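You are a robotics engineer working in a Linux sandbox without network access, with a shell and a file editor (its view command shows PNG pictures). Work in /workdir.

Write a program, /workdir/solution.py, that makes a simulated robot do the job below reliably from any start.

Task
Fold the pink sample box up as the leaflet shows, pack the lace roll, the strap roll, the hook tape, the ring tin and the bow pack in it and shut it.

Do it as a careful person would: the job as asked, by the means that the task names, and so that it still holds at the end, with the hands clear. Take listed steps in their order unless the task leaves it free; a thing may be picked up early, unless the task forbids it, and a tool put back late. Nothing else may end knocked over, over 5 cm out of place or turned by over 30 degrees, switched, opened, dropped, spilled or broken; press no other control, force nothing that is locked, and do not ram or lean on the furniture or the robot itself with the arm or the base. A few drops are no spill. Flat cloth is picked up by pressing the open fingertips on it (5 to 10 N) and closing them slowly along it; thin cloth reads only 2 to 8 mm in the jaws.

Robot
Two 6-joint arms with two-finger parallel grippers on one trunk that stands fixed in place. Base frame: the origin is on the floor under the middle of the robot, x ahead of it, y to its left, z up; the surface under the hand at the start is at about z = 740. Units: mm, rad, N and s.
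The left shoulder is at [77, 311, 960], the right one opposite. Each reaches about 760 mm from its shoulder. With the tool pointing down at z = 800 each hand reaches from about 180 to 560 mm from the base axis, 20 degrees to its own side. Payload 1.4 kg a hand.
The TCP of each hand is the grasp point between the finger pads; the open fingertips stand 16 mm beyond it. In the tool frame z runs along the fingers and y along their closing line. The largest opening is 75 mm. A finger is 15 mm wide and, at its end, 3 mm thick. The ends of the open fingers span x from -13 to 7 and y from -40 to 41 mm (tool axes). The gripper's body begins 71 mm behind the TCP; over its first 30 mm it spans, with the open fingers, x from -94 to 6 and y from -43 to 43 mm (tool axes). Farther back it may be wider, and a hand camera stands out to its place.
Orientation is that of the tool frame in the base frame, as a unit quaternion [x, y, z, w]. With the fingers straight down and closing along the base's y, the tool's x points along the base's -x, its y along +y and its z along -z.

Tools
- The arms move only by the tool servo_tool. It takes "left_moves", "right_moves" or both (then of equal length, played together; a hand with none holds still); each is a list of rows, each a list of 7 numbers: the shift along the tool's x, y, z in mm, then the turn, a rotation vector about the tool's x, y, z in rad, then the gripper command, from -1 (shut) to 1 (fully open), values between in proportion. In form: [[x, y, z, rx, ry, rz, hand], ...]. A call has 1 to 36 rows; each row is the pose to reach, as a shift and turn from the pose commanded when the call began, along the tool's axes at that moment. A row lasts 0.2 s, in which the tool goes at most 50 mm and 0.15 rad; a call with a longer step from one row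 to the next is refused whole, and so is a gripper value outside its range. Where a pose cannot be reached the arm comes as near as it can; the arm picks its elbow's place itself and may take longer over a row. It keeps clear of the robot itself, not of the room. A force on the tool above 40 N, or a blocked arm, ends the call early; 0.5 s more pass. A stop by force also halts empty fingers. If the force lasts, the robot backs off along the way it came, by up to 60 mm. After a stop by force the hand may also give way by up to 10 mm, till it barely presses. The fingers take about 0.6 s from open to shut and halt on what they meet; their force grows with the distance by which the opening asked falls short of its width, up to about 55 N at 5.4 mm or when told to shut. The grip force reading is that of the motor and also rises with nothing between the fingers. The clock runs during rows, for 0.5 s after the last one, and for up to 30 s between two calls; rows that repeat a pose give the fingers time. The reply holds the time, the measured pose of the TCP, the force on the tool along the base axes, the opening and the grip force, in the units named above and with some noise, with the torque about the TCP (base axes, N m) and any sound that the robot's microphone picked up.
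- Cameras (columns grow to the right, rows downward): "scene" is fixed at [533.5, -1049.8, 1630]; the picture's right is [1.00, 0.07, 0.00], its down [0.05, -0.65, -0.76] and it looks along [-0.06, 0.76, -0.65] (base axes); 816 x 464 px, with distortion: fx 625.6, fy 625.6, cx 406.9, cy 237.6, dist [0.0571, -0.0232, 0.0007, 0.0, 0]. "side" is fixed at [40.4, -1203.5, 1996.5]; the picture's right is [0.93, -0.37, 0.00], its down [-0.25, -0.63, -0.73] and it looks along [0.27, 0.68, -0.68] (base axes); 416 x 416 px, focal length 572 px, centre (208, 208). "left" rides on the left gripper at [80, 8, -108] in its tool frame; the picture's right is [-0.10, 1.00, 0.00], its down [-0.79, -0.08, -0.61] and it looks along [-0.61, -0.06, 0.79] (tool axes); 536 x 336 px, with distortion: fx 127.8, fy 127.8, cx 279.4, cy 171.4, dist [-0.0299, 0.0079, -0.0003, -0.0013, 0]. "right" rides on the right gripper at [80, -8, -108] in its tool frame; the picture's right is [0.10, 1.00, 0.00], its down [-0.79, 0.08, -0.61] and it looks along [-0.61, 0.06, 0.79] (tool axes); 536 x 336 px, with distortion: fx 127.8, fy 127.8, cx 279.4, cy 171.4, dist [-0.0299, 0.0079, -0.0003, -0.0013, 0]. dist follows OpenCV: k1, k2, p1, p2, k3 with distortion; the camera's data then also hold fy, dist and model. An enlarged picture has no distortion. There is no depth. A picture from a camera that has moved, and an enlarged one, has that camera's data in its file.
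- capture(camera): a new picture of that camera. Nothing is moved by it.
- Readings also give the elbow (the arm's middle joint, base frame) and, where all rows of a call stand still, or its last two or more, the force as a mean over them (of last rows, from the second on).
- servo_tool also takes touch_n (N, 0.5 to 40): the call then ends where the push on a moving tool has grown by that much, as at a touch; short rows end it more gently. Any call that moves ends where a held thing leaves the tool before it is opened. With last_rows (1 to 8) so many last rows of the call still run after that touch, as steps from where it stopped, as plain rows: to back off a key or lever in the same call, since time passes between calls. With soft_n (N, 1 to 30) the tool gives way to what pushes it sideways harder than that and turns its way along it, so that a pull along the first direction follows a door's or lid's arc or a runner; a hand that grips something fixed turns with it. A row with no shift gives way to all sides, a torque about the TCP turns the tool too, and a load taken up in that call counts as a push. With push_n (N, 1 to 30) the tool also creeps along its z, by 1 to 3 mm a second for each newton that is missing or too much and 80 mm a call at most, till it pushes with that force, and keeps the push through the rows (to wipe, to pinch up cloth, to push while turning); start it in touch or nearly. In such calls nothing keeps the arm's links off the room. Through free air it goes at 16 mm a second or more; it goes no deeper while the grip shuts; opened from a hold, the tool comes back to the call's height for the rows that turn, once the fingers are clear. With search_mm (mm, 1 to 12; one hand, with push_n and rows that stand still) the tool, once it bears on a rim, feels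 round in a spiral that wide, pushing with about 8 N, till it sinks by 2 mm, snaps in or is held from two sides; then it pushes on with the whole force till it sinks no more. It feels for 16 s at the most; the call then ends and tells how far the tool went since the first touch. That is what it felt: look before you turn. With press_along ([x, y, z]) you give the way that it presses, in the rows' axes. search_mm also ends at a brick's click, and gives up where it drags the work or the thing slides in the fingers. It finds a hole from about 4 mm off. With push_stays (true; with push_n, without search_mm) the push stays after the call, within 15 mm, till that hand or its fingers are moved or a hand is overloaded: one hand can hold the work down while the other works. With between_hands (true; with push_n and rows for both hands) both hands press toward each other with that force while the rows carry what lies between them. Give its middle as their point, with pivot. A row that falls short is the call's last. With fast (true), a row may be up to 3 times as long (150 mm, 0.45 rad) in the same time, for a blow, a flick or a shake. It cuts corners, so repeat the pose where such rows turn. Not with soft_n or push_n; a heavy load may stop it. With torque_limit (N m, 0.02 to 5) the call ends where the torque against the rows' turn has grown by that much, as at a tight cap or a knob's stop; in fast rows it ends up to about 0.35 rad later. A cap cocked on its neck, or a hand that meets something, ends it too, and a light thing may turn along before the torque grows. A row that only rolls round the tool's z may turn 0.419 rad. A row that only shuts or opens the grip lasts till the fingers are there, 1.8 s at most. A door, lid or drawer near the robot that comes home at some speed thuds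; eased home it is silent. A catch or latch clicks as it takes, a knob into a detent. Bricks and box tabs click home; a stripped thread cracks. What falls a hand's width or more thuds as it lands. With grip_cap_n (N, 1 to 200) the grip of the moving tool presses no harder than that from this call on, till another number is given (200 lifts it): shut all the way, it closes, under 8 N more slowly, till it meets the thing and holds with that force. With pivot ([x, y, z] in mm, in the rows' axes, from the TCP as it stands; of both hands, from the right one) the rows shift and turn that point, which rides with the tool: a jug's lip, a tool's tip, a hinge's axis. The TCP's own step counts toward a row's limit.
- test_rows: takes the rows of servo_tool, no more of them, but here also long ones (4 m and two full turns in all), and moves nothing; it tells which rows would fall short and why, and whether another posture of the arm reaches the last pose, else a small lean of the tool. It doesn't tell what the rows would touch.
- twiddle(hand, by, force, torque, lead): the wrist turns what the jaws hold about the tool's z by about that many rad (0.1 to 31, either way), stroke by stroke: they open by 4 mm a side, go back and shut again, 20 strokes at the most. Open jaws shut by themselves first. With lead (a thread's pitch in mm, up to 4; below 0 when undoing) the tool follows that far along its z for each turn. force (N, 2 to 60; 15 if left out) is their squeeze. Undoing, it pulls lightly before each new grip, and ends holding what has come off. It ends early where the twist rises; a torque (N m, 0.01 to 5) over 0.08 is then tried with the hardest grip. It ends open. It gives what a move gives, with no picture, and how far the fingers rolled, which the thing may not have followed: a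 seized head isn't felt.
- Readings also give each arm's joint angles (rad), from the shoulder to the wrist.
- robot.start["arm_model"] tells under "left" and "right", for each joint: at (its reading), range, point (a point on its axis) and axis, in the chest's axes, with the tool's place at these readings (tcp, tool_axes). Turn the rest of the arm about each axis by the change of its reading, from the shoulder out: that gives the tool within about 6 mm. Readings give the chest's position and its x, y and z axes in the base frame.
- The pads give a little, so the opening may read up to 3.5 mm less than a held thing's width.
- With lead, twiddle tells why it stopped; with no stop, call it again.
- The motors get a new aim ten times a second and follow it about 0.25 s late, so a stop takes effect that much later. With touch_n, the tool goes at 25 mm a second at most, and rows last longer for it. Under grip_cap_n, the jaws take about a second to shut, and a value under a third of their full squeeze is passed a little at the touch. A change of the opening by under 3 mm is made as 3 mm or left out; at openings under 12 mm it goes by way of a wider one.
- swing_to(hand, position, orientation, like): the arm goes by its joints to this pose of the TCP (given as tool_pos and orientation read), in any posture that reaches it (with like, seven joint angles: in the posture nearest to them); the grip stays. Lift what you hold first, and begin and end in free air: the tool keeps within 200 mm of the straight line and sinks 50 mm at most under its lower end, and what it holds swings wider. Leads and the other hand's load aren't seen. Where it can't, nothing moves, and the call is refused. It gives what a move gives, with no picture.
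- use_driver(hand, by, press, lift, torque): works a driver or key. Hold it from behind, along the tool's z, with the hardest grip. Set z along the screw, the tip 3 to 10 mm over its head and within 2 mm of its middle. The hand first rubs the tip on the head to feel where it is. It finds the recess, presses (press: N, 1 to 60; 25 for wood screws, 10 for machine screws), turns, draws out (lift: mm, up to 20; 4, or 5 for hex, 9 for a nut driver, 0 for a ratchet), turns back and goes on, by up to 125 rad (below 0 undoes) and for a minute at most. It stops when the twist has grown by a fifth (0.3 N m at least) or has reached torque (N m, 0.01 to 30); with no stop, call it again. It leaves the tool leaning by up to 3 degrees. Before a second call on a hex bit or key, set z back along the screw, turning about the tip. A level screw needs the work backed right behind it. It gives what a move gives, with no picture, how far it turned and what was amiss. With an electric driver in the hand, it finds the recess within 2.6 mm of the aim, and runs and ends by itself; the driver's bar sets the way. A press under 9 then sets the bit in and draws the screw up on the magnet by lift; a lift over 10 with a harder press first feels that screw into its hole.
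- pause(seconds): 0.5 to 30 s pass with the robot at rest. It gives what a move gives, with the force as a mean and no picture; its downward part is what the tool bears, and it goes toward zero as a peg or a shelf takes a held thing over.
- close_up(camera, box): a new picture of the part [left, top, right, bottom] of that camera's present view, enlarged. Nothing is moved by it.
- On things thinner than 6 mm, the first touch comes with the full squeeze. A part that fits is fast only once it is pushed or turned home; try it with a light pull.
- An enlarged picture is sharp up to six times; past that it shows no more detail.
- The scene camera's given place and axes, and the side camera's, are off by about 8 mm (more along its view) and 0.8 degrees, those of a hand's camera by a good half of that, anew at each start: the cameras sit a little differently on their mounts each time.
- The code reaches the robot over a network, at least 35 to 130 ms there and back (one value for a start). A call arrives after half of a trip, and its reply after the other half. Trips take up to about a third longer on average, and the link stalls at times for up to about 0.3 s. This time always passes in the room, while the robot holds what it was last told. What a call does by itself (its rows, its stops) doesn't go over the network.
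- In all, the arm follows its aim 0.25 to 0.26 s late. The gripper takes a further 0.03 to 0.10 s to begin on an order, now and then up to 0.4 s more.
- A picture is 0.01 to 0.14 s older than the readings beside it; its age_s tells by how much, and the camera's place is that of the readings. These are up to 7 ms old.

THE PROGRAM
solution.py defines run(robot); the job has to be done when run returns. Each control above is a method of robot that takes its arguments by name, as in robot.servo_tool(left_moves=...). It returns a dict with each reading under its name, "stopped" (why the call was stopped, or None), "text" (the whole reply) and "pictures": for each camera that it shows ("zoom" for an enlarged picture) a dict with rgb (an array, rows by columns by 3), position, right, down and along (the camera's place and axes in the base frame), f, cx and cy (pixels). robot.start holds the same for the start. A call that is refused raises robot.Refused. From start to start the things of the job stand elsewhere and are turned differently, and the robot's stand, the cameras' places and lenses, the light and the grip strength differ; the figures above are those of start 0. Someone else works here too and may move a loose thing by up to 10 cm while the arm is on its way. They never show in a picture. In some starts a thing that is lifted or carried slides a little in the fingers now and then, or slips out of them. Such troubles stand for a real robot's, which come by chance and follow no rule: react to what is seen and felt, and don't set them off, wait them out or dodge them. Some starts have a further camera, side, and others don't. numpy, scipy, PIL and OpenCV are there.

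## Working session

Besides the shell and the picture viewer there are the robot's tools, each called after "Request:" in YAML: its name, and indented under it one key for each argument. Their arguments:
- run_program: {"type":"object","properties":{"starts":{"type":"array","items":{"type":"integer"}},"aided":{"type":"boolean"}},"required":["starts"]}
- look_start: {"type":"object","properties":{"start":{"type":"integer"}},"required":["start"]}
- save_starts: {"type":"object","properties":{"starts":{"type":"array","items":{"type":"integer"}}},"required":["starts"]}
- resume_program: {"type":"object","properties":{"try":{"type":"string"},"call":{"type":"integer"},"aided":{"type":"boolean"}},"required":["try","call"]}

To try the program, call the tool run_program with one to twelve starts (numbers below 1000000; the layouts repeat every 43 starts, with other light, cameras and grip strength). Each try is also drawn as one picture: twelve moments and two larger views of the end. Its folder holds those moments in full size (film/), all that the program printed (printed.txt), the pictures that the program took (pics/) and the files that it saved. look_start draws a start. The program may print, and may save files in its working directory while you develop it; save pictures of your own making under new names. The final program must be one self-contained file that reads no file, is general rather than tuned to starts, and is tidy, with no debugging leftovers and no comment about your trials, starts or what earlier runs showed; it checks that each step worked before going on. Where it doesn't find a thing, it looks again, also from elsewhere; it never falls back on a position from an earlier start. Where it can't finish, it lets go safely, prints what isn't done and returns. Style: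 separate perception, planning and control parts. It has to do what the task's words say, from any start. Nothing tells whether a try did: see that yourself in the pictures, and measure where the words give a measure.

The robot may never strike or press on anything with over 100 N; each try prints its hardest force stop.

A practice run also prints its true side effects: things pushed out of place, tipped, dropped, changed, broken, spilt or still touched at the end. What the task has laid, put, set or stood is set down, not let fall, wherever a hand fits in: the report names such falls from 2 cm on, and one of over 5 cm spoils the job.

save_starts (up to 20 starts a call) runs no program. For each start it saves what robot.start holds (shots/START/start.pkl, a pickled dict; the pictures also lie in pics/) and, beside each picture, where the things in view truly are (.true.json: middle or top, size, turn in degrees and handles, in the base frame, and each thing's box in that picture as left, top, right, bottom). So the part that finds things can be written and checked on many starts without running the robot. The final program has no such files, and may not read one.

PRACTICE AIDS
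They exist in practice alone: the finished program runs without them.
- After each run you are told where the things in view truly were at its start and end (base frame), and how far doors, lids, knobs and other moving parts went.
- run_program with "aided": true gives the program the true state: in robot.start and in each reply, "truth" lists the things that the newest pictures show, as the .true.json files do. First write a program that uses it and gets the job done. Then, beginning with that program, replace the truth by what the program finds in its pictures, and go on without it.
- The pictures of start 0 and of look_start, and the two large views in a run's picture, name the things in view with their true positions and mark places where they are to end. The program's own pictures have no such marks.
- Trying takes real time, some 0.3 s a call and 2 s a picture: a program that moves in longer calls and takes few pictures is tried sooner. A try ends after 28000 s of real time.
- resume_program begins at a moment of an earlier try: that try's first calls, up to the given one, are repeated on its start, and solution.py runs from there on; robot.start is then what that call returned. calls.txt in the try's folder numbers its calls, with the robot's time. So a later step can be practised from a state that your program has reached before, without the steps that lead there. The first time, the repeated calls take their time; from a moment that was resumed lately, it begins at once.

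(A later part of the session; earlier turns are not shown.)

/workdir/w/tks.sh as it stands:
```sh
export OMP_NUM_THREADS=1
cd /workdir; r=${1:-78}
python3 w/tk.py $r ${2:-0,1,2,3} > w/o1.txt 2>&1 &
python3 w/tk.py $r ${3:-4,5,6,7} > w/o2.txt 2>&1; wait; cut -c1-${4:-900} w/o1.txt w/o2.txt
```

```bash
cd /workdir; (OMP_NUM_THREADS=1 bash w/tks.sh > w/tks_out.txt 2>&1 &) ; cat n/d_control.py n/e_moves.py
```

```text
# ---------------------------------------------------------------------------
# Control: soft arms brought to true poses, with set forces
# ---------------------------------------------------------------------------

SMALL_TURNS = Rotation.from_rotvec(sorted(itertools.product(np.linspace(-0.3, 0.3, 17), repeat=3), key=np.linalg.norm)[:2500]).as_matrix()


class Aim:
    """A true tool pose; the force that the point `tip` is to exert there; the opening to ask for."""

    def __init__(self, tool, width=None, force=None, tip=TIP):
        self.tool, self.width, self.tip = tool, width, np.asarray(tip, float)
        self.force = np.zeros(3) if force is None else force


def aim_tip(axes, point, width=None, force=None, tip=TIP):
    return Aim(pose(axes, point - axes @ tip), width, force, tip)


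def shifted_aim(aim, shift):
    return Aim(shifted(aim.tool, shift), aim.width, None, aim.tip)


class Arm:
    def __init__(self, side, start):
        self.side, self.sign = side, 1 if side == "left" else -1
        self.kin = Kinematics(start, side)
        self.mount, self.offsets, self.flex = np.eye(4), np.zeros(6), LINK_FLEX.copy()
        self.eye, self.cast = np.eye(4), np.zeros(2)        # its camera's misplacement and colour cast
        self.bias = np.zeros(6)
        self.read(start)
        self.resync()
        self.opening, self.adrift = min(75.0, self.width), False

    def read(self, reply):
        key = self.side + "_"
        if key + "tool_pos" in reply:
            self.reading = pose(Rotation.from_quat(reply[key + "orientation"]).as_matrix(), reply[key + "tool_pos"])
            self.q = self.kin.solve(self.reading)[0]
            self.force = np.array(reply.get(key + "mean force", reply[key + "ft_force"]))
            self.width, self.squeeze = reply[key + "width"], reply[key + "finger_force"]

    def resync(self):
        """Take the measured pose for the commanded one, as the robot does (to within some mm) at a stop."""
        self.commanded, self.wanted, self.passed = self.reading.copy(), self.q.copy(), self.q.copy()
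        self.load, self.play = np.zeros(6), np.zeros(6)
        self.aim = Aim(self.true())

    def pose_at(self, q, load=0):
        """Where the tool truly is at these joint readings."""
        return self.mount @ self.kin.forward(q + self.offsets + self.flex * (self.kin.gravity(q) - load))

    def true(self):
        return self.pose_at(self.q, self.load)

    def joints(self, tool):
        """The joint readings at which the tool truly has this pose, and their margin."""
        q, margin = self.kin.solve(inverse(self.mount) @ tool)
        q = q - self.offsets
        q = q - self.flex * self.kin.gravity(q)
        return q, np.minimum(margin, self.kin.margin(q))

    def nearest(self, aim):
        """The joints for an aim. At the end of the arm's reach the tool is turned about its tip, as little as will do."""
        q, margin = self.joints(aim.tool)
        if margin > 0.015:
            return q
        tools = np.tile(aim.tool, (len(SMALL_TURNS), 1, 1))
        tools[:, :3, :3] = SMALL_TURNS @ aim.tool[:3, :3]
        tools[:, :3, 3] = apply(aim.tool, aim.tip) - tools[:, :3, :3] @ aim.tip
        q, margin = self.joints(tools)
        if margin.max() <= 0.015:
            raise Trouble("the %s arm does not reach so far" % self.side)
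        return q[np.argmax(margin > 0.015)]

    def pushing(self, q, tip, force):
        """The joints to command so that the tip exerts a force at these joints, and the torques of that force."""
        T, points, axes = self.kin.chain(q)
        torques = np.sum(np.cross(axes, carry(T, tip)[..., None, :] - points) * force[..., None, :], -1) / 1000
        return q + torques * (1 / STIFFNESS + self.flex), torques

    def row(self, q, opening):
        """The row for these joints, led through the backlash, and the pose that it commands."""
        self.play = np.clip(self.play + 2 * (q - self.passed), -BACKLASH, BACKLASH)
        self.passed = q
        T = self.kin.forward(q + self.play)
        step = inverse(self.commanded) @ T
        return [*map(float, step[:3, 3]), *map(float, rotvec(step[:3, :3])), float(np.clip(opening / 37.5 - 1, -1, 1))], T


class Rig:
    """Both arms of the robot."""

    def __init__(self, robot):
        self.robot = robot
        self.arms = Arm("left", robot.start), Arm("right", robot.start)
        self.clicks = 0

    def other(self, arm):
        return self.arms[arm is self.arms[0]]

    def call(self, name, **arguments):
        reply = getattr(self.robot, name)(**arguments)
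        for arm in self.arms:
            arm.read(reply)
        self.clicks += sum(line.count("click") for line in reply["text"].splitlines() if line.startswith("heard"))
        return reply

    def move(self, paths, step=30, turn=0.12, hold=0, swing=False, **options):
        """Lead arms through aims, straight or (swing) by their joints."""
        step, turn = min(step, 38), min(turn, 0.125)
        tracks = {arm: [(arm.wanted, arm.opening)] for arm in paths}
        for aims in zip(*paths.values()):
            legs = {}
            for arm, aim in zip(paths, aims):
                start, opening = tracks[arm][-1]
                end = start
                if aim.tool is not None:
                    arm.goal = arm.nearest(aim)
                    end, arm.load = arm.pushing(arm.goal, aim.tip, aim.force)
                    end, arm.aim = arm.kin.within(end + arm.bias, 0.008), aim
                legs[arm] = start, end, opening if aim.width is None else aim.width
            count = max(self.rows_needed(arm, *legs[arm][:2], step, turn, swing) for arm in paths)
            for arm, (start, end, opening) in legs.items():
                tracks[arm] += [(q, opening) for q in self.leg(arm, start, end, count, swing)]
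        tracks = {arm: track[1:] + track[-1:] * hold for arm, track in tracks.items()}
        for first in range(0, len(next(iter(tracks.values()))), 36):
            rows = {arm: [arm.row(*point) for point in track[first:first + 36]] for arm, track in tracks.items()}
            reply = self.call("servo_tool", **{arm.side + "_moves": [r[0] for r in rows[arm]] for arm in paths}, **options)
            for arm in paths:
                arm.commanded = rows[arm][-1][1]
                arm.wanted, arm.opening = tracks[arm][first + len(rows[arm]) - 1]
            if reply["stopped"] or "out of reach" in reply["text"]:
                reason = reply["stopped"] or "out of reach"
                for arm in paths:
                    arm.adrift = True
                    if reply["stopped"]:
                        arm.resync()
                raise (Slip if "left the tool" in reason else Trouble)("a move fell short: " + reason)

    @staticmethod
    def leg(arm, start, end, count, swing):
        shares = np.arange(1, count) / count
        if swing:
            return [start + t * (end - start) for t in shares] + [end]
        A, B = arm.kin.forward(start), arm.kin.forward(end)
        return [arm.kin.solve(between(A, B, t))[0] for t in shares] + [end]

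    def rows_needed(self, arm, start, end, step, turn, swing):
        probes = 6 if swing else 1
        poses = [arm.kin.forward(q) for q in [start] + self.leg(arm, start, end, probes, swing)]
        strides = [inverse(A) @ B for A, B in zip(poses, poses[1:])]
        need = max(max(length(D[:3, 3]) / step, length(rotvec(D[:3, :3])) / turn) for D in strides)
        return max(1, int(np.ceil(need * probes)))

    def anchor(self, arm):
        """In free air, after a move that fell short: have the robot and the arm's model agree on the commanded pose again."""
        if arm.adrift:
            arm.adrift, target = False, arm.reading.copy()
            try:
                self.call("swing_to", hand=arm.side, position=target[:3, 3].tolist(), like=np.insert(arm.q, 2, 0).tolist(),
                          orientation=Rotation.from_matrix(target[:3, :3]).as_quat().tolist())
            except self.robot.Refused:
                target = arm.reading.copy()
            arm.resync()
            arm.commanded = target

    def settle(self, arm, tolerance=0.8):
        """In free air, or against something that yields: trim the command until the tool rests on its aim."""
        for _ in range(3):
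            miss = inverse(arm.aim.tool) @ arm.true()
            if length(miss[:3, 3]) + 50 * length(rotvec(miss[:3, :3])) < tolerance:
                return
            arm.bias = np.clip(arm.bias + 0.7 * (arm.goal - arm.q), -0.04, 0.04)
            self.move({arm: [Aim(arm.aim.tool, None, arm.aim.force, arm.aim.tip)]}, hold=2)

    def knead(self, arm, aims, **options):
        """A move in which the card may come off a finger, which the robot takes for a loss and stops at."""
        for _ in range(3):
            with contextlib.suppress(Slip):
                return self.move({arm: aims}, **options)
            aims = aims[-1:]

    def grip(self, arm, width, hold=0, **options):
        self.move({arm: [Aim(None, width)]}, hold=hold, **options)

    def shift(self, arm, vector, **options):
        """Take the force off the tool, then move it without turning."""
        shares = (0, 1) if arm.aim.force.any() else (1,)
        self.move({arm: [Aim(shifted(arm.aim.tool, share * vector), tip=arm.aim.tip) for share in shares]}, **options)

    def wait(self, seconds):
        self.call("pause", seconds=seconds)



# ---------------------------------------------------------------------------
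# Planning: the moves, each in many variants. A move has an arm, a dislike,
# and stages by which it is judged.
# ---------------------------------------------------------------------------

def crease_of(carton, name, along=0.0):
    """A point of a panel's crease, and the way out from it while the panel lies flat."""
    panel = PANELS[name]
    T = carton.frame(panel.parent)
    return apply(T, panel.crease + panel.axis * (panel.edge @ panel.axis + along)), T[:3, :3] @ panel.out


def peak_for(rest):
    """How far a crease has to be bent so that it springs back to this angle."""
    return rest / 0.66 + 14


class Straddle:
    """One hand across a crease: one finger stands on the parent panel, the other lifts the edge."""

    TILT = 32
    LEANS = -12, -6, 0, 6, 12

    def __init__(self, arm, name, side, lean, along, press=22):
        self.arm, self.name, self.side, self.lean, self.along = arm, name, side, lean, along
        self.effort = 1.3 if name == "lid flap" else 1.08 if "wing" in name else 1      # short, wide panels are stiffer
        self.press = press * self.effort
        self.panels = (name, "inner wall") if name == "wall top" else (name,)
        self.depth = sum(PANELS[panel].depth for panel in self.panels)
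        self.dislike = abs(lean) / 60 + (lean / 24) ** 2 + abs(along) / 300 + (22 - press) / 8

    def rest(self, carton):
        return sum(carton.folds[panel] for panel in self.panels)

    def axes(self, out, tilt):
        return frame(out * sind(tilt) - Z * cosd(tilt), y=(out * cosd(tilt) + Z * sind(tilt)) * self.side) \
            @ rot(self.lean * DEG * Y)

    def stand(self, carton, tilt, inset, height, width, press=0, ask=None):
        """The inner fingertip `inset` inside the crease and `height` over the card."""
        crease, out = crease_of(carton, self.name, self.along)
        axes = self.axes(out, tilt)
        tip = np.array([5 * np.clip(-10 * axes[2, 0], -1, 1), -self.side * width / 2, 16])
        return aim_tip(axes, crease - out * inset + Z * (CARD / 2 + height), ask, -Z * press, tip)

    def clasp(self, carton, angle, radius, ask=None):
        """The fingers flat on both faces of the panel, their tips `radius` from the crease."""
        crease, out = crease_of(carton, self.name, self.along)
        return aim_tip(self.axes(out, angle - 90), crease + radius * (out * cosd(angle) + Z * sind(angle)), ask)

    def inset(self, rest):
        return min(68 - self.depth * cosd(rest), 0.7 * self.depth)

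    def span(self, rest, tilt):
        """The opening at which the edge stays where it met the outer finger."""
        inset = self.inset(rest)
        rise = min(0.85, (max(0, self.depth * sind(rest) - 2) + inset * sind(tilt)) / self.depth)
        return self.depth * np.sqrt(1 - rise ** 2) + inset * cosd(tilt)

    def opening(self, inset, angle):
        """The opening at which the fully tilted hand has the panel at this angle."""
        beyond = (angle - 90 - self.TILT) * DEG
        if beyond < 0:
            return inset * cosd(self.TILT) - self.depth * np.sin(beyond) + CARD / 2
        return inset * (cosd(self.TILT) - sind(self.TILT) * np.tan(beyond)) + CARD / 2 / np.cos(beyond)

    def stances(self, carton, inset, steps):
        touch = self.panels + (PANELS[self.name].parent,)
        return [Stage(self.stand(carton, tilt, inset, 0, width, self.press), carton, touch, width) for tilt, width in steps]

    def stages(self, carton):
        return self.stances(carton, self.inset(self.rest(carton)), ((-5, 75), (self.TILT, 45), (self.TILT, 25)))

    @classmethod
    def need(cls, arms, carton, name):
        reach = 25 if "wing" in name or name == "wall top" else 56
        return Need(carton, [cls(arm, name, side, lean, along * reach, press) for arm in arms for side in (1, -1)
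                             for lean in cls.LEANS for along in (-1, -0.5, 0, 0.5, 1) for press in (22, 19.5)])


class Overfold(Straddle):
    """The same grip from farther inside: the outer fingertip passes over the crease and presses the panel down."""

    LEANS = -24, -16, -8, 0, 8, 16, 24

    @property
    def lag(self):
        """By how many degrees the panel stays behind the jaws, because the arm gives way."""
        return 12 if "wing" in self.name else 20

    def inset(self, rest):
        return min(69 - self.depth * cosd(rest), 48 if "wing" in self.name else 52)

    def stages(self, carton):
        return self.stances(carton, self.inset(self.rest(carton)), ((10, 75), (self.TILT, 28)))


class Clasp:
    """A standing panel between the fingers: to draw the box to a place by it, or to bend it back."""

    def __init__(self, grip, ends):
        self.arm, self.grip, self.ends = grip.arm, grip, ends
        self.dislike = abs(grip.lean) / 60 + abs(grip.along) / 150

    def aim(self, carton, height=0, ask=None):
        return shifted_aim(self.grip.clasp(carton, carton.folds[self.grip.name], 17, ask), Z * height)

    def stages(self, carton):
        return [Stage(self.aim(state), state, (self.grip.name,), 30) for state in self.ends]

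    @classmethod
    def need(cls, arms, names, states):
        return Need(states[0], [cls(Straddle(arm, name, side, lean, along), states) for arm in arms for name in names
                                for side in (1, -1) for lean in range(-30, 31, 10) for along in (-30, 0, 30)])


class Hold:
    """Fingertips pressed on a panel that lies on the table: both if the hand stands level, else shut."""

    def __init__(self, arm, spot, turn, lean, press, tilt=0, places=()):
< truncated lines 318-349 >
... (first / 40 if first < 30 else 0)

    def aim(self, carton, angle, height=0, ask=None):
        panel = PANELS[self.name]
        T = carton.folded({self.name: angle, panel.parent: 88 if angle > 30 else 94}).frame(self.name)
        up = X * np.sign(panel.edge[0])
        axes = frame(-up, x=panel.out * self.side) @ rot(self.lean * DEG * Y)
        point = panel.crease + up * 125 + panel.out * (34 + 6 * self.side)
        return aim_tip(T[:3, :3] @ axes, apply(T, point) + Z * height, ask)

    def stages(self, carton):
        touch = (self.name, PANELS[self.name].parent)
        return [Stage(self.aim(carton, a), carton.folded({self.name: a}), touch, 20) for a in (self.first, self.last, 70)]

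    @classmethod
    def need(cls, arms, carton, name):
        rest = carton.folds[name]
        rolls = [cls(arm, name, side, lean, first) for arm in arms for side in (1, -1) for lean in range(-24, 25, 8)
                 for first in ((0, 10, 20) if rest < 15 else (rest,))]
        spots = [(x, y) for x in (-40, 40) for y in (-150, -110, -40, 40, 160, 240)]
        return Need(carton, rolls, Hold.options(arms, spots, 12))


class RollOver:
    """The leading fingertip lifts the front strip by its edge, stands the wall up and rolls the rest in."""

    # inset from the crease, height, tilt, opening, push inward, push down; the wall's fold and the strip's
    LIFT = [(-88, 4, -25, 0, 4, 0, 0, 27), (-81, 17, -25, 0, 4.6, 0, 0, 42), (-72, 30, -25, 0, 4.3, -0.5, 6, 53),
            (-60, 43, -25, 0, 4, -1, 14, 59), (-46, 53, -25, 0, 4, -1, 26, 61), (-31, 61, -25, 0, 4, 0, 37, 63),
            (-14, 66, -25, 0, 3.8, 1.3, 50, 65), (6, 67, -18, 0, 3.2, 2.6, 66, 66), (28, 63, -6, 0, 1.8, 4.2, 87, 68)]
    # The jaws open over the strip, and the outer finger comes down behind the wall.
    CATCH = [(31, 62, -6, 50, 1.2, 4.2, 88, 70), (33, 55, -25, 50, 0.8, 5.5, 86, 80), (34, 52, -24, 44, 0.6, 6, 86, 84)]
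    ROLL = [(36, 44, -18, 42, 0.5, 8), (34, 33, -10, 39, 0.5, 10), (29, 23, -3, 34, 0, 10), (23, 14, 0, 27, 0, 7), (20, 9, 0, 23, 0, 3)]
    PANELS = "front wall", "wall top", "inner wall", "left front ear", "right front ear"

    def __init__(self, arm, side, lean, along):
        self.arm, self.grip = arm, Straddle(arm, "front wall", side, lean, along)
        self.dislike = self.grip.dislike + abs(along) / 100

    def aim(self, carton, step, ask=None):
        inset, height, tilt, width, inward, down = step[:6]
        aim = self.grip.stand(carton, tilt, inset, height - CARD, width, ask=width if ask is None else ask)
        aim.force = inward * carton.place[:3, 1] - down * Z
        return aim

    def from_rest(self, carton):
        """The lift's steps from where the strip's edge rests now; a strip that is folded more takes a lower arc."""
        wall, strip = carton.folds["front wall"], carton.folds["wall top"] + carton.folds["inner wall"]
        _, y, z = apply(inverse(carton.place) @ carton.frame("inner wall"), PANELS["inner wall"].edge)
        inset, height, scale = y - PANELS["front wall"].crease[1], max(3, z - 17), 1 - max(0, strip - 60) / 160
        return [(inset - gap, height, -25, 0, 0, 0, wall, strip) for gap in (20, 8)] + \
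            [(step[0] * scale, step[1] * scale, *step[2:]) for step in self.LIFT if step[0] * scale > inset or step[6] > 80]

    def stages(self, carton):
        steps = self.from_rest(carton)
        return [Stage(self.aim(carton, step), carton.folded({"front wall": step[6], "wall top": step[7], "inner wall": 0}), self.PANELS)
                for step in steps[1:-2:3] + steps[-1:] + self.CATCH[1:2]]

    @classmethod
    def need(cls, arms, carton):
        arm, helper = roles(arms, carton, -Y)
        return Need(carton, [cls(arm, side, lean, along) for side in (1, -1) for lean in range(-24, 25, 8) for along in (-20, 0, 20)],
                    Hold.options([helper], list(itertools.product((-20, 0, 20), (20, 35))), 20, (-25, 0, 25)))


class WingLift:
    """A standing wing lightly between the fingers, in which it may swivel, carried up along the lid's arc."""

    TOP = 56

    def __init__(self, arm, name, side, lean, follow):
        self.arm, self.follow = arm, follow
        self.grip = Straddle(arm, name, side, lean, 20 * PANELS[name].axis[1])
        self.dislike = abs(lean) / 60 + (1 - follow) / 2

    @staticmethod
    def raised(carton, angle):
        return carton.folded({"back wall": 0.75 * angle, "lid": 0.25 * angle})

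    def aim(self, carton, angle, ask=None):
        flat = self.raised(carton, 0)
        clasp = self.grip.clasp(flat, carton.folds[self.grip.name], 15)
        T = self.raised(carton, angle).frame("lid")
        tool = T @ inverse(flat.frame("lid")) @ clasp.tool
        swivel = about(carton.place[:3, 0], apply(tool, [0, 0, 6]), -(1 - self.follow) * angle * DEG)
        return Aim(swivel @ tool, ask, T[:3, 2] * min(1.5, angle / 25))

    def stages(self, carton):
        return [Stage(self.aim(carton, a), self.raised(carton, a), (self.grip.name,), 20) for a in (0, self.TOP / 2, self.TOP)]

    @classmethod
    def need(cls, arms, carton):
        arm, helper = roles(arms, carton, Y)
        return Need(carton, [cls(arm, name, side, lean, follow) for name in ("right lid wing", "left lid wing") for side in (1, -1)
                             for lean in (-20, -10, 0, 10, 20) for follow in (0.2, 0.5, 0.8)],
                    Hold.options([helper], list(itertools.product((-30, 0, 30), (10, 40))), 12, (-20, 0, 20)))


class LidPush:
    """Fingertips under the lid's front corner, then on its outer face ever nearer to the hinge."""

    # back wall's fold, lid's fold, the tip's distance from the hinge (0: under the corner), tilt, push, extra push down
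    RAISE = [(10, 2, 0, -30, 0.3, 0), (23, 6, 0, -30, 0.8, 0), (35, 8, 0, -30, 1, 0), (48, 11, 131, -30, 1.3, 0),
             (65, 12, 122, -30, 1.5, 0.3), (80, 12, 92, -30, 2, 1), (90, 13, 62, -30, 3, 1.5), (90, 22, 48, -28, 4, 1.5)]
    SHUT = [(90, 40, 48, -30, 3.5, 1), (90, 54, 49, -32, 3, 0)]
    RESTS = [{"back wall": wall, "lid": lid} for wall in (45, 58, 30, 15) for lid in (8, 30, 52, 72)]

    def __init__(self, arm, side, lean, along, shutting):
        self.arm, self.grip = arm, Straddle(arm, "back wall", side, lean, along)
        self.steps, self.width = (self.RAISE + self.SHUT, 36) if shutting else (self.RAISE, 0)
        self.dislike = abs(lean) / 60 + abs(along) / 100

    @staticmethod
    def state(carton, step):
        return carton.folded({"back wall": step[0], "lid": step[1]})

    def aim(self, carton, step):
        distance, tilt, push, down = step[2:]
        T, out, lid = self.state(carton, step).frame("lid"), carton.place[:3, 1], PANELS["lid"]
        point = apply(T, [self.grip.along, lid.crease[1] + (distance or lid.depth), 0])
        if not distance:
            point = point + 22 * (out * sind(tilt) - Z * cosd(tilt))
        tip = [0, -(self.width / 2 + 3) * self.grip.side, 16]
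        return aim_tip(self.grip.axes(out, tilt), point, self.width, push * T[:3, 2] - down * Z, tip)

    def stance(self, carton, lid, press, brace=0):
        """Both fingertips on the lid: the rear one, near the hinge, holds the box; the front one sets the lid's angle."""
        point = apply(self.state(carton, (90, lid)).frame("lid"), [self.grip.along, PANELS["lid"].crease[1] + 9, 0])
        force = -press * Z - brace * carton.place[:3, 1]
        return aim_tip(self.grip.axes(carton.place[:3, 1], lid - 90), point, 36, force, [0, 19.5 * self.grip.side, 16])

    def from_rest(self, carton):
        """The steps from where the lid rests now."""
        wall, lid = carton.folds["back wall"], carton.folds["lid"]
        distance = np.interp(wall + lid, *zip(*[(step[0] + step[1], step[2]) for step in self.RAISE if step[2]]))
        first = (wall, lid, distance * (wall + lid > 60), -30, 0, 0)
        return [first] + [step for step in self.steps if step[0] + step[1] > wall + lid + 8]

    def stages(self, carton):
        steps, touch = self.from_rest(carton), ("lid", "lid flap", "back wall")
        stages = [Stage(self.aim(carton, step), self.state(carton, step), touch) for step in steps[::-2] + steps[:1]]
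        if self.width:
            stages.append(Stage(self.stance(carton, 60, 12), self.state(carton, (90, 60)), NAMES))
        return stages

    @classmethod
    def need(cls, arms, carton, shutting):
        arm, helper = roles(arms, carton, Y)
        variants = list(itertools.product((1, -1), range(-24, 25, 8), (-1, 0, 1)))
        helpers = [Tuck(helper, side, lean, 30 * along) for side, lean, along in variants] if shutting else \
            Hold.options([helper], list(itertools.product((-20, 0, 20), (-20, 0))), 16, (-25, 0, 25))
        return Need(carton, [cls(arm, side, lean, 25 * along, shutting) for side, lean, along in variants], helpers)


class Tuck:
    """A hand that first bears on the front wall's top, then takes the lid's corner: a fingertip on the lid, one on the flap."""

    INSET = 28          # of the fingertip on the lid, from the flap's crease
    # the lid's fold, the flap's, the outer fingertip's distance from the crease, push down, push inward
    LEAD = [(67, 94, 26, 0.2, 1.6), (67, 121, 26, 0.2, 3.2), (72, 121, 26, 0.2, 3.2), (78, 117, 25, 0.4, 3)]

    def __init__(self, arm, side, lean, along):
        self.arm, self.roll = arm, RollOver(arm, side, lean, along)
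        self.dislike = self.roll.dislike

    def aim(self, carton, height=0, pressing=False):
        return self.roll.aim(carton, (3, 48 + height, -22, 0, 3 * pressing, 13 * pressing))

    def point(self, carton, name, beyond, lid, flap=0):
        """A point of the outer face of the lid or its flap, so far beyond the crease between them."""
        T = carton.folded({"back wall": 90, "lid": lid, "lid flap": flap}).frame(name)
        return apply(T, [-self.roll.grip.along, PANELS["lid flap"].crease[1] + beyond, 0])

    def on_lid(self, carton, lid, tilt, width, down=0, inward=0):
        grip, way = self.roll.grip, carton.place[:3, 1]
        axes = grip.axes(-way, tilt)
        tip = np.array([5 * np.clip(-10 * axes[2, 0], -1, 1), -grip.side * width / 2, 16])
        return aim_tip(axes, self.point(carton, "lid", -self.INSET, lid), width, inward * way - down * Z, tip)

    def pinch(self, carton, lid, flap, reach):
        """The tilt and the opening with which the outer fingertip lies on the flap."""
        span = self.point(carton, "lid flap", reach, lid, flap) - self.point(carton, "lid", -self.INSET, lid)
        return np.arcsin(span[2] / length(span)) / DEG, length(span)

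    def corner(self, carton, step):
        return self.on_lid(carton, step[0], *self.pinch(carton, *step[:3]), *step[3:])

    def stages(self, carton):
        aims = [self.aim(carton, 0, True), self.on_lid(carton, 60, -10, 70), self.corner(carton, self.LEAD[-1]),
                self.on_lid(carton, 90, -16, 62, 12)]
        return [Stage(aim, state, NAMES) for aim, state in zip(aims, [carton] + [LidPush.state(carton, (90, lid)) for lid in (60, 78, 90)])]


class Grasp:
    """The fingers round a thing that stands at some place: to pick it up there, or to set it down."""

    LEANS = -50, -43, -35, -24, -12, 0, 12, 24, 36

    def __init__(self, arm, thing, place, turn, lean, play):
        self.arm, self.thing, self.place, self.turn, self.lean = arm, thing, place, turn, lean
        self.span = thing.size[int(turn % 180 == 0)]
        self.width = min(75, self.span + play)
        self.kind = arm, lean, self.span        # what has to stay the same while the thing is held
        self.dislike = abs(lean) / 80 + 0.5 * (self.span > 56) + 0.3 * (10 < play < 20)

    def aim(self, height=0, ask=None, place=None):
        place = self.place if place is None else place
        axes = place[:3, :3] @ frame(-Z, x=heading(self.turn * DEG)) @ rot(self.lean * DEG * Y)
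        return aim_tip(axes, place[:3, 3] + Z * (10.5 + 6 * abs(sind(self.lean)) + height), ask, tip=np.array([-1, 0, 9]))

    def stages(self, carton):
        return [Stage(self.aim(height), carton, ("base",), self.width) for height in (0, 14, 55)]

    @classmethod
    def need(cls, hands, carton, thing, place, plays):
        """`hands` are pairs of an arm and a lean."""
        return Need(carton, [cls(arm, thing, place, turn, lean, play) for arm, lean in hands
                             for turn in range(0, 360, 20 if thing.is_round else 90) for play in plays])


def lies_inside(carton, thing):
    """Whether a thing is in the box and leaves room for the lid's wings and flap."""
    x, y = apply(inverse(carton.place), thing.corners()).T[:2]
    return np.abs(x).max() < 93 and -66 < y.min() and y.max() < 79


def slots(carton, thing, things):
    """Free places in the box, each with its dislike: the middle for the smallest thing, the corners for the others."""
    def free(spots):
        places = [(carton.place @ level(x, y + 2, CARD, yaw), dislike + yaw / 4) for x, y, dislike in spots
                  for yaw in ([0] if thing.is_round else [0, np.pi / 2])]
        return [(place, dislike) for place, dislike in places
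                if all(other.gaps(np.pad(thing.corners(place), ((0, 0), (0, 1)))).min() > 4
                       and length(other.place[:2, 3] - place[:2, 3]) > 40 for other in things if other.packed)]

    smallest = thing.radius == min(other.radius for other in things)
    return free([(x, y, 1.0 * smallest) for x in (-55, 55) for y in (-33, 33)] + [(0, 0, 1.5 * (not smallest))]) or \
        free([(x, y, 1 - np.hypot(x, y) / 70) for x in range(-60, 61, 10) for y in range(-36, 37, 9)])[::-1]


def stretch(arm, spots):
    """How far, in units of dislike, some spots lie beyond the easy reach of an upright hand."""
    return np.maximum(0, length(spots[..., :2] - arm.kin.origin[:2]) - 430) / 100


def free_spots(planner, thing, sweep, taker=None):
    """Places on the table for a thing, each with its dislike: out of the box's way, and near the arm that is to take it."""
    room = planner.room
    spots = plane_grid(np.arange(max(room.near_edge + 50, 240), 650, 30), np.arange(room.ends[0] + 55, room.ends[1] - 60, 30),
                       room.height).reshape(-1, 3)
    balls = np.c_[spots, np.full(len(spots), thing.radius)]
    berth = planner.berth(spots, thing.radius, sweep)
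    free = (berth > 0) & (room.thing_gaps(balls, [thing]) > 32) & (room.leaflet_gaps(balls) > 70)
    stretches = [stretch(arm, spots) for arm in planner.arms]
    dislikes = length(spots - thing.place[:3, 3]) / 400 + np.maximum(0, 70 - berth) / 60 + np.min(stretches, 0)
    if taker is not None:
        dislikes = stretch(taker, spots) * 2 + stretch(planner.other(taker), spots) + np.maximum(0, 30 - berth) / 60
    return [(level(*spots[i], yaw), dislikes[i]) for i in np.flatnonzero(free)[np.argsort(dislikes[free])[:8]]
            for yaw in ([0] if thing.is_round else np.arange(4) * np.pi / 4)]
```

```bash
cd /workdir; cat n/f_skills.py
```

```text
# ---------------------------------------------------------------------------
# Control: the skills, each a planned move carried out under the eyes
# ---------------------------------------------------------------------------

def displacement(first, second):
    """How far the box's corners lie apart at two places."""
    return length(Carton(first).corners("base") - Carton(second).corners("base")).max()


class Skills:
    def __init__(self, rig, eyes, planner):
        self.rig, self.eyes, self.planner, self.room = rig, eyes, planner, eyes.room
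        self.squeeze = 15           # on a flat panel's edge: enough to lift it, too little to make the standing finger skid

    @property
    def carton(self):
        return self.eyes.carton or Carton(level(430, 60, self.room.height, 0))

    # -- getting about and looking --

    def rise(self, arm, height=85):
        self.rig.shift(arm, 12 * Z, step=18)
        self.rig.move({arm: [Aim(arm.pose_at(self.planner.raised(arm, arm.aim.tool, height)))]})

    def travel(self, arm, aim, load=None):
        """Up and across, to over an aim. An empty hand takes the aim's opening first."""
        rig = self.rig
        way, cost = self.planner.route(arm, aim, self.carton, load)
        if cost > 3 * UNFIT:
            raise Trouble("no clear way for the %s arm" % arm.side)
        arm.bias[:] = 0
        if np.abs(way[0] - arm.q).max() > 0.03:
            rig.move({arm: [Aim(arm.pose_at(way[0]))]}, hold=2 * arm.adrift)
        if load is None:
            rig.anchor(arm)
            across = [Aim(None, aim.width)] * 2 + [Aim(arm.pose_at(q)) for q in way[1:]]
            rig.move({arm: across}, step=38, swing=True, hold=1, grip_cap_n=200)
        else:
            rig.move({arm: [Aim(arm.pose_at(q)) for q in way[1:]]}, step=28, swing=True, hold=1)

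    def go(self, arm, tool):
        if length(arm.aim.tool[:3, 3] - tool[:3, 3]) > 20 or length(rotvec(arm.aim.tool[:3, :3].T @ tool[:3, :3])) > 0.1:
            self.travel(arm, Aim(tool, 75))
            if length(arm.aim.tool[:3, 3] - tool[:3, 3]) > 20:
                self.rig.move({arm: [Aim(tool)]}, hold=1)

    def park(self, arm):
        self.go(arm, parking(arm))

    def look(self, arm, drift=3):
        """Bring the belief about the box up to date, from where the hand is."""
        eyes = self.eyes
        if not (eyes.track(eyes.shoot(arm, edge_points(self.carton)), drift) or eyes.track(eyes.shoot(arm), 3 * drift)):
            raise Trouble("the box is not as expected")
        return self.carton

    def inspect(self, arm, names):
        """Go where some panels and the rest of the box show well, and measure the folds afresh."""
        self.park(self.rig.other(arm))
        self.go(arm, self.planner.inspection_pose(self.eyes.cameras[arm], self.carton, names))
        self.eyes.doubt_folds()
        return self.look(arm, 6)

    def approach(self, arm, aim_for, tolerance=1.5):
        """Go over a pose that is tied to the box, make sure that the box is still there, and go down to it."""
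        before = self.carton
        self.travel(arm, aim_for(before))
        carton = self.look(arm)
        if displacement(before.place, carton.place) > 22:
            raise Trouble("the box has been moved")
        aim = aim_for(carton)
        self.rig.move({arm: [Aim(shifted(aim.tool, Z * (arm.aim.tool[2, 3] - aim.tool[2, 3]) * 0.9), aim.width), aim]}, step=25, hold=1)
        self.rig.settle(arm, tolerance)
        return carton

    def hold_down(self, hold):
        self.park(self.rig.other(hold.arm))
        carton = self.approach(hold.arm, lambda carton: hold.aim(carton, 8), 2)
        self.rig.move({hold.arm: [hold.aim(carton), hold.aim(carton, 0, True)]}, step=10, hold=1)
        return carton

    def let_go(self):
        """Take both hands off the card."""
        for arm in self.rig.arms:
            for action in (lambda: self.rig.grip(arm, min(75, arm.width + 22), hold=2), lambda: self.rise(arm)):
                with contextlib.suppress(Trouble):
                    action()

    # -- folding with one hand --

    def lift_off(self, grip, stand, tilt):
        """Open the jaws over a standing finger, then take the hand up."""
        rig, arm = self.rig, grip.arm
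        rig.move({arm: [stand(tilt, 75, ask=75)] * 3}, step=8)
        rig.move({arm: [stand(tilt, 75, 0), stand(tilt - 4, 75, 0, height=8), stand(0, 75, 0, height=32)]}, step=22, turn=0.1, hold=1)
        rig.anchor(arm)

    def stroke(self, grip, dip, squeeze, peak):
        """Pinch a panel's edge, tilt the hand about the standing finger and let the jaws close, up to this fold at most.

        Gives "skidded" if the standing finger gave way, "reached" if the fold got to the peak, else None.
        """
        rig, arm, carton, press = self.rig, grip.arm, self.carton, grip.press
        rest, outcome = grip.rest(carton), None
        inset, tilt = grip.inset(rest), grip.TILT
        least = grip.opening(inset, peak)

        def stand(tilt, width, press=press, ask=None, height=0):
            return grip.stand(carton, tilt, inset, height, width, press, ask)

        rig.move({arm: [stand(-dip, 75, 0, 75, 6 + dip)]}, step=15, hold=1)
        rig.settle(arm)
        rig.move({arm: [stand(-dip, 75, 0), stand(-dip, 75)]}, step=10, hold=1)
        with contextlib.suppress(Slip):
            rig.move({arm: [stand(-dip, grip.span(rest, 0), ask=least - 1.5)]}, hold=4, grip_cap_n=squeeze * grip.effort)
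            slack = arm.width - grip.span(rest, 0)
            if slack < -12 and rest < 25:
                tilt, outcome = 0, "skidded"
            else:
                rig.move({arm: [stand(t, max(least, grip.span(rest, t) + slack)) for t in np.linspace(0, tilt, 9)]}, step=12, turn=0.08)
                if rest > 14:
                    rig.move({arm: [stand(tilt, arm.width)]}, step=8, hold=5)
                outcome = "reached" if arm.width < least + 2 else None
        self.lift_off(grip, stand, tilt)
        self.eyes.expect([{grip.name: rest + more} for more in (22, 0, 36, 50)], 8)
        self.look(arm, 6)
        return outcome

    def raise_panel(self, grip, enough, peak):
        """Bend a panel up from the table, stroke by stroke, until it stays at this angle."""
        arm, misses, dip = grip.arm, 0, 3
        self.park(self.rig.other(arm))
        start = self.approach(arm, lambda carton: grip.stand(carton, 0, grip.inset(grip.rest(carton)), 30, 75, ask=75), 3)
        while grip.rest(self.carton) < enough and misses < 3 and displacement(start.place, self.carton.place) < 30:
            before = grip.rest(self.carton)
            outcome = self.stroke(grip, dip if before < 8 else 2, self.squeeze, peak)
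            gain = grip.rest(self.carton) - before
            if outcome == "skidded":
                dip, self.squeeze = 7 - dip, max(11, self.squeeze - 1.5)
            elif gain < 10 and before < 30:
                self.squeeze = min(19, self.squeeze + 1.5)
            elif outcome == "reached":
                peak += np.clip((enough + 3 - grip.rest(self.carton)) / 0.66, 0, 12)
            misses += gain < 4
        self.rise(arm)
        self.inspect(arm, [grip.name])

    def overfold(self, grip, peak):
        """Press a standing panel over to this angle."""
        rig, arm, tilt = self.rig, grip.arm, grip.TILT
        self.park(rig.other(arm))
        carton = self.approach(arm, lambda carton: grip.stand(carton, 10, grip.inset(grip.rest(carton)), 45, 75, ask=75), 3)
        inset = grip.inset(grip.rest(carton))

        def stand(tilt, width, press=grip.press, ask=None, height=0):
            return grip.stand(carton, tilt, inset, height, width, press, width if ask is None else ask)

        flush, tilts = grip.opening(inset, 90 + tilt), np.linspace(10, tilt, 7)
        rig.move({arm: [stand(10, 75, 0, height=6)]}, step=15, hold=1)
        rig.settle(arm)
        rig.move({arm: [stand(10, 75, 0), stand(10, 75)]}, step=10, hold=1)
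        self.eyes.expect([{grip.name: angle} for angle in (86, 72)], 8)
        with contextlib.suppress(Slip):
            rig.move({arm: list(map(stand, tilts, np.linspace(70, flush, 7)))}, step=8, turn=0.06, grip_cap_n=30)
            widths = np.linspace(flush, grip.opening(inset, peak), 4)[1:]
            rig.move({arm: [stand(tilt, width, ask=width - 2) for width in np.repeat(widths, 2)]}, step=8, hold=16)
        rig.move({arm: list(map(stand, tilts[::-1], np.linspace(32, 75, 7)))}, step=8, turn=0.08)
        self.lift_off(grip, stand, 10)
        self.rise(arm)

    def crease(self, grip, wanted):
        """Press a standing panel over, each time farther, until it springs back to this angle."""
        peak, start = peak_for(wanted) + grip.lag, self.carton
        for _ in range(3):
            self.overfold(grip, peak)
            rest = grip.rest(self.inspect(grip.arm, [grip.name]))
            if rest > wanted - 2 or displacement(start.place, self.carton.place) > 18:
                break
            peak += np.clip((wanted - rest) / 0.66, 3, 8)

    def clasp(self, arm, aim, squeeze):
        """Go down over a standing panel and take it between the fingers."""
        self.rig.move({arm: [aim]}, step=15, hold=1)
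        self.rig.grip(arm, 0, hold=3, grip_cap_n=squeeze)
        if not 1 < arm.width < 16:
            raise Trouble("the fingers have missed the card")

    def bend_back(self, clasp):
        """Take some of the set out of a fold."""
        rig, arm, name = self.rig, clasp.arm, clasp.grip.name
        self.park(rig.other(arm))
        carton = self.approach(arm, lambda carton: clasp.aim(carton, 45, 30))
        rest, far = carton.folds[name], clasp.ends[-1].folds[name]
        self.clasp(arm, clasp.aim(carton), 20)
        self.eyes.expect([{name: rest - less} for less in (10, 0, 22)], 8)
        rig.move({arm: [clasp.aim(carton.folded({name: angle})) for angle in np.linspace(rest, far, 6)]}, step=10, hold=3)
        rig.move({arm: [clasp.aim(carton.folded({name: far + 25}))]}, step=10)
        rig.grip(arm, 25, hold=2)
        rig.shift(arm, -40 * arm.aim.tool[:3, 2], step=20)
        self.rise(arm)
        self.inspect(arm, [name])

    # -- moving the box --

    def draw(self, clasp):
        """Draw the box along by a standing wall."""
        rig, arm = self.rig, clasp.arm
        self.park(rig.other(arm))
        carton = self.approach(arm, lambda carton: clasp.aim(carton, 45, 32))
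        self.clasp(arm, clasp.aim(carton), 20)
        sweep = self.planner.sweep(carton, clasp.ends[-1].place)
        rig.move({arm: [clasp.aim(state) for state in sweep]}, step=12, turn=0.06, hold=2)
        self.eyes.believe(sweep[-1])
        rig.grip(arm, 28, hold=2)
        self.rise(arm)
        self.look(arm, 9)

    def drag(self, hold):
        """Drag the flat blank along under the fingertips."""
        arm, carton = hold.arm, self.hold_down(hold)
        aim = hold.aim(carton.placed(hold.places[-1]), 0, True)
        aim.force = aim.force + 0.35 * hold.press * unit(hold.places[-1][:3, 3] - carton.place[:3, 3] + 1e-6)
        self.rig.move({arm: [aim]}, step=10, hold=2)
        self.rig.move({arm: [Aim(arm.true(), force=-Z * hold.press)]}, step=15, hold=1)
        self.eyes.believe(carton.placed(shifted(carton.place, (arm.true() - hold.aim(carton).tool)[:3, 3] * [1, 1, 0])))
        self.rise(arm)
        self.look(arm, 12)

    # -- folding with two hands --

    def fold_ear(self, roll, hold):
        rig, arm, side = self.rig, roll.arm, PANELS[roll.name].parent
        self.hold_down(hold)
        carton = self.approach(arm, lambda carton: roll.aim(carton, roll.first, 45, 40))
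        self.clasp(arm, roll.aim(carton, roll.first), 20)
        self.eyes.expect([{roll.name: angle, side: carton.folds[side]} for angle in (85, 65, 45)], [8, 3])
        rig.move({arm: [roll.aim(carton, angle) for angle in np.linspace(roll.first, roll.last, 8)]}, step=10, hold=15)
        rig.move({arm: [roll.aim(carton, angle) for angle in (135, 115, 100, 90)]}, step=12)
        rig.grip(arm, 20, hold=2)
        self.rise(arm)
        self.rise(hold.arm)
        self.inspect(arm, [roll.name])

    def stand_front(self, roll, hold):
        """Stand the front wall up by its strip and catch it between the fingers."""
        rig, arm = self.rig, roll.arm
        self.hold_down(hold)
        carton = self.approach(arm, lambda carton: shifted_aim(roll.aim(carton, roll.from_rest(carton)[0]), 8 * Z), 0.8)
        self.eyes.expect([dict(zip(roll.PANELS, angles))
                          for angles in ((86, 74, 10, 95, 95), (0, 40, 0), (15, 108, 9), (14, 55, 0), (45, 60, 0))], [6, 8, 2, 5, 5])
        steps = roll.from_rest(carton)
        rig.move({arm: [roll.aim(carton, step) for step in steps]}, step=8, grip_cap_n=20)
        for first, last, rows in zip(steps[-1:] + roll.CATCH, roll.CATCH, (7, 3, 3)):
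            rig.knead(arm, [roll.aim(carton, step) for step in np.linspace(first, last, rows + 1)[1:]], step=8)
        self.rise(hold.arm)
        self.park(hold.arm)
        if self.look(arm).folds["front wall"] < 65:
            raise Trouble("the wall has got away")
        return carton

    def lock_front(self, roll, hold):
        """Stand the front wall up, roll its strip over the ears and seat its tabs in the base."""
        rig, arm, clicks = self.rig, roll.arm, self.rig.clicks
        carton = self.stand_front(roll, hold)
        self.eyes.expect([dict(zip(roll.PANELS + ("left side", "right side"), angles))
                          for angles in ((90, 84, 96, 90, 90, 89, 89), (55, 60, 2, 82, 82), (60, 65, 45, 85, 85))], 4)
        for step in roll.ROLL:
            rig.knead(arm, [roll.aim(carton, step)], step=8)
        if apply(arm.true(), arm.aim.tip)[2] > self.room.height + 28:
            raise Trouble("the strip has caught on an ear")
        for squeeze in (25, 40, 200):
            if arm.width > 14:
                rig.knead(arm, [roll.aim(carton, (12, 10, 0, 15, 0, 1), 0)], step=8, hold=4, grip_cap_n=squeeze)
        if not 5 < arm.width < 14:
            raise Trouble("the inner wall has not gone home")
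        for squeeze in (10, 12, 14, 16):
            rig.move({arm: [roll.aim(carton, (8, 12, 0, 10, 0, 0), 28)] * 2 + [roll.aim(carton, (17, 32, 0, 28, 0, 0))]}, step=15, hold=1)
            rig.grip(arm, 0, hold=4, grip_cap_n=squeeze)
            rig.knead(arm, [roll.aim(carton, (8, 12, 0, 10, 0, 22), 0)], step=8, hold=3)
            if rig.clicks >= clicks + 2:
                break
        rig.knead(arm, [roll.aim(carton, (8, 8, 0, 10, 0, 0), 0), roll.aim(carton, (17, 8, 0, 28, 0, 0))], step=15, hold=1)
        rig.move({arm: [roll.aim(carton, (17, 75, 0, 28, 0, 0))]}, step=20, hold=1)
        rig.anchor(arm)
        carton = self.look(arm, 6)
        if carton.folds["front wall"] > 80:
            rig.move({arm: [roll.aim(carton, (3, 58, 0, 0, 0, 0))]}, step=15, hold=3, grip_cap_n=10)
            rig.settle(arm)
            rig.move({arm: [roll.aim(carton, (3, 48, 0, 0, 0, press)) for press in (0, 22)]}, step=8, hold=3)
        self.rise(arm)
        self.inspect(arm, roll.PANELS)

    def crease_lid(self, lift, hold):
        """Lift the lid by a wing, so far that it stays off the table."""
        rig, arm = self.rig, lift.arm
        self.hold_down(hold)
        carton = self.approach(arm, lambda carton: shifted_aim(lift.aim(carton, 0, 30), 45 * Z))
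        self.clasp(arm, lift.aim(carton, 0), 10)
        self.eyes.expect([{"back wall": angle, "lid": angle / 6} for angle in (15, 6, 24)], [5, 3])
        rig.move({arm: [lift.aim(carton, angle) for angle in np.linspace(0, lift.TOP, 7)]}, step=18, hold=8)
        rig.move({arm: [lift.aim(carton, angle) for angle in np.linspace(lift.TOP, 18, 5)]}, step=22)
        rig.grip(arm, 25, hold=2)
        rig.shift(arm, -35 * arm.aim.tool[:3, 2], step=20)
        self.rise(hold.arm)
        self.look(arm, 6)

    def lift_lid(self, push):
        """Push the lid up from where it rests, through the move's steps."""
        arm, steps = push.arm, push.from_rest(self.carton)
        carton = self.approach(arm, lambda carton: shifted_aim(push.aim(carton, steps[0]), 38 * carton.place[:3, 1]), 3)
        self.rig.move({arm: [push.aim(carton, step) for step in steps]}, step=14, hold=2)
        return carton

    def stand_lid(self, push, hold):
        """Push the back wall upright and let it sink back to where it rests."""
        rig, arm = self.rig, push.arm
        self.hold_down(hold)
        carton = self.lift_lid(push)
        self.eyes.expect(LidPush.RESTS, [6, 8])
        rig.wait(5)
        rig.move({arm: [push.aim(carton, step) for step in push.RAISE[:2:-1]]}, step=20)
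        rig.shift(arm, 40 * carton.place[:3, 1], step=20)
        self.rise(hold.arm)
        self.inspect(hold.arm, ["back wall"])

    def lower_lid(self, push, tuck):
        """One hand brings the lid over while the other holds the box and then goes over the lid's corner."""
        rig, arm, other = self.rig, push.arm, tuck.arm
        self.hold_down(tuck)
        carton = self.lift_lid(push)
        self.eyes.expect([{"back wall": 90, "lid": lid} for lid in (62, 54, 70)], [2, 4])
        rig.move({arm: [push.stance(carton, 57, 4, 2), push.stance(carton, 60, 12, 2)]}, step=6, hold=2)
        away = [shifted_aim(tuck.aim(carton), height * Z - 32 * carton.place[:3, 1]) for height in (4, 95)]
        rig.move({other: [tuck.aim(carton), *away, tuck.on_lid(carton, 48, -10, 70)]}, step=18, hold=2)
        rig.settle(other)
        seen = self.look(other)
        if seen.folds["back wall"] < 80 or abs(seen.folds["lid"] - 62) > 15:
            raise Trouble("the lid has not come over")
        return seen

    def shut_lid(self, push, tuck):
        """Take the lid by its corner, bend the flap in, lead it down behind the front wall and press the lid home."""
        rig, arm = self.rig, tuck.arm
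        carton = self.lower_lid(push, tuck)
        tilt, width = tuck.pinch(carton, 67, carton.folds["lid flap"], 28)
        self.eyes.expect([{"back wall": 90, "lid": lid, "lid flap": 90} for lid in (90, 80)] + LidPush.RESTS, [4, 5, 6])
        rig.move({arm: [tuck.on_lid(carton, lid, tilt, 70) for lid in (56, 62, 67)]}, step=10, hold=2)
        rig.knead(arm, [tuck.on_lid(carton, 67, tilt, width)], hold=2)
        for step in tuck.LEAD:
            rig.knead(arm, [tuck.corner(carton, step)], step=5, turn=0.05, hold=2)
            rig.settle(arm, 2)
        for lid, tilt, width, down in ((79, -16, 40, 1), (80, -14, 60, 2), (86, -16, 60, 3), (91, -16, 60, 9), (90, -16, 60, 1)):
            rig.knead(arm, [tuck.on_lid(carton, lid, tilt, width, down)], step=6, turn=0.06, hold=3)
        self.rise(push.arm, 210)
        self.rise(arm, 210)
        rig.wait(3)
        self.look(arm, 6)
        self.inspect(arm, ["back wall"])

    # -- picking and placing --

    def refind(self, arm, thing, reach):
        """From over a thing: where it lies now."""
        score, place = self.eyes.spot(self.eyes.shoot(arm, thing.corners()), thing, reach)
        if score < 0.42:
            raise Trouble("the %s is not where it should be" % thing.name)
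        thing.place, thing.seen = place, True

    def transfer(self, pick, put):
        """Pick a thing up and set it down elsewhere; a place in the box goes along with the box."""
        rig, arm, thing = self.rig, pick.arm, pick.thing
        self.park(rig.other(arm))
        self.travel(arm, pick.aim(ask=pick.width))
        rig.move({arm: [pick.aim(60)]}, hold=1)
        self.refind(arm, thing, 12)
        rig.move({arm: [pick.aim(32, place=thing.place)]}, step=20, hold=1)
        rig.settle(arm, 1.2)
        rig.move({arm: [pick.aim(place=thing.place)]}, step=12, hold=1)
        rig.grip(arm, 0, hold=4, grip_cap_n=14)
        if abs(arm.width - pick.span + 1) > 5:
            raise Trouble("the fingers have missed the " + thing.name)
        held, origin, target = inverse(arm.aim.tool) @ thing.place, thing.place, put.place
        try:
            self.travel(arm, put.aim(), thing)
            thing.place, before = arm.aim.tool @ held, self.carton.place
            if lies_inside(self.carton, thing):
                target = self.look(arm).place @ inverse(before) @ target
                if displacement(before, self.carton.place) > 22:
                    raise Trouble("the box has been moved")
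        except Trouble:
            if arm.width > pick.span - 8:
                thing.place = arm.aim.tool @ held
                self.travel(arm, pick.aim(place=origin), thing)
                self.set_down(pick, origin)
            raise
        self.set_down(put, target)

    def set_down(self, grasp, place):
        rig, arm, thing = self.rig, grasp.arm, grasp.thing
        height = arm.aim.tool[2, 3] - grasp.aim(place=place).tool[2, 3]
        rig.move({arm: [grasp.aim(height, place=place), grasp.aim(min(height, 34), place=place)]}, step=18, hold=1)
        rig.settle(arm, 1.5)
        rig.move({arm: [grasp.aim(-1, place=place)]}, step=10, hold=2)
        if arm.width < grasp.span - 8:
            raise Trouble("the %s has slipped" % thing.name)
        rig.grip(arm, grasp.span + 9, hold=3)
        rig.move({arm: [grasp.aim(30, place=place), grasp.aim(70, place=place)]}, step=16, hold=1)
        rig.grip(arm, 75, hold=2)
        thing.place = place
        self.refind(arm, thing, 15)
```

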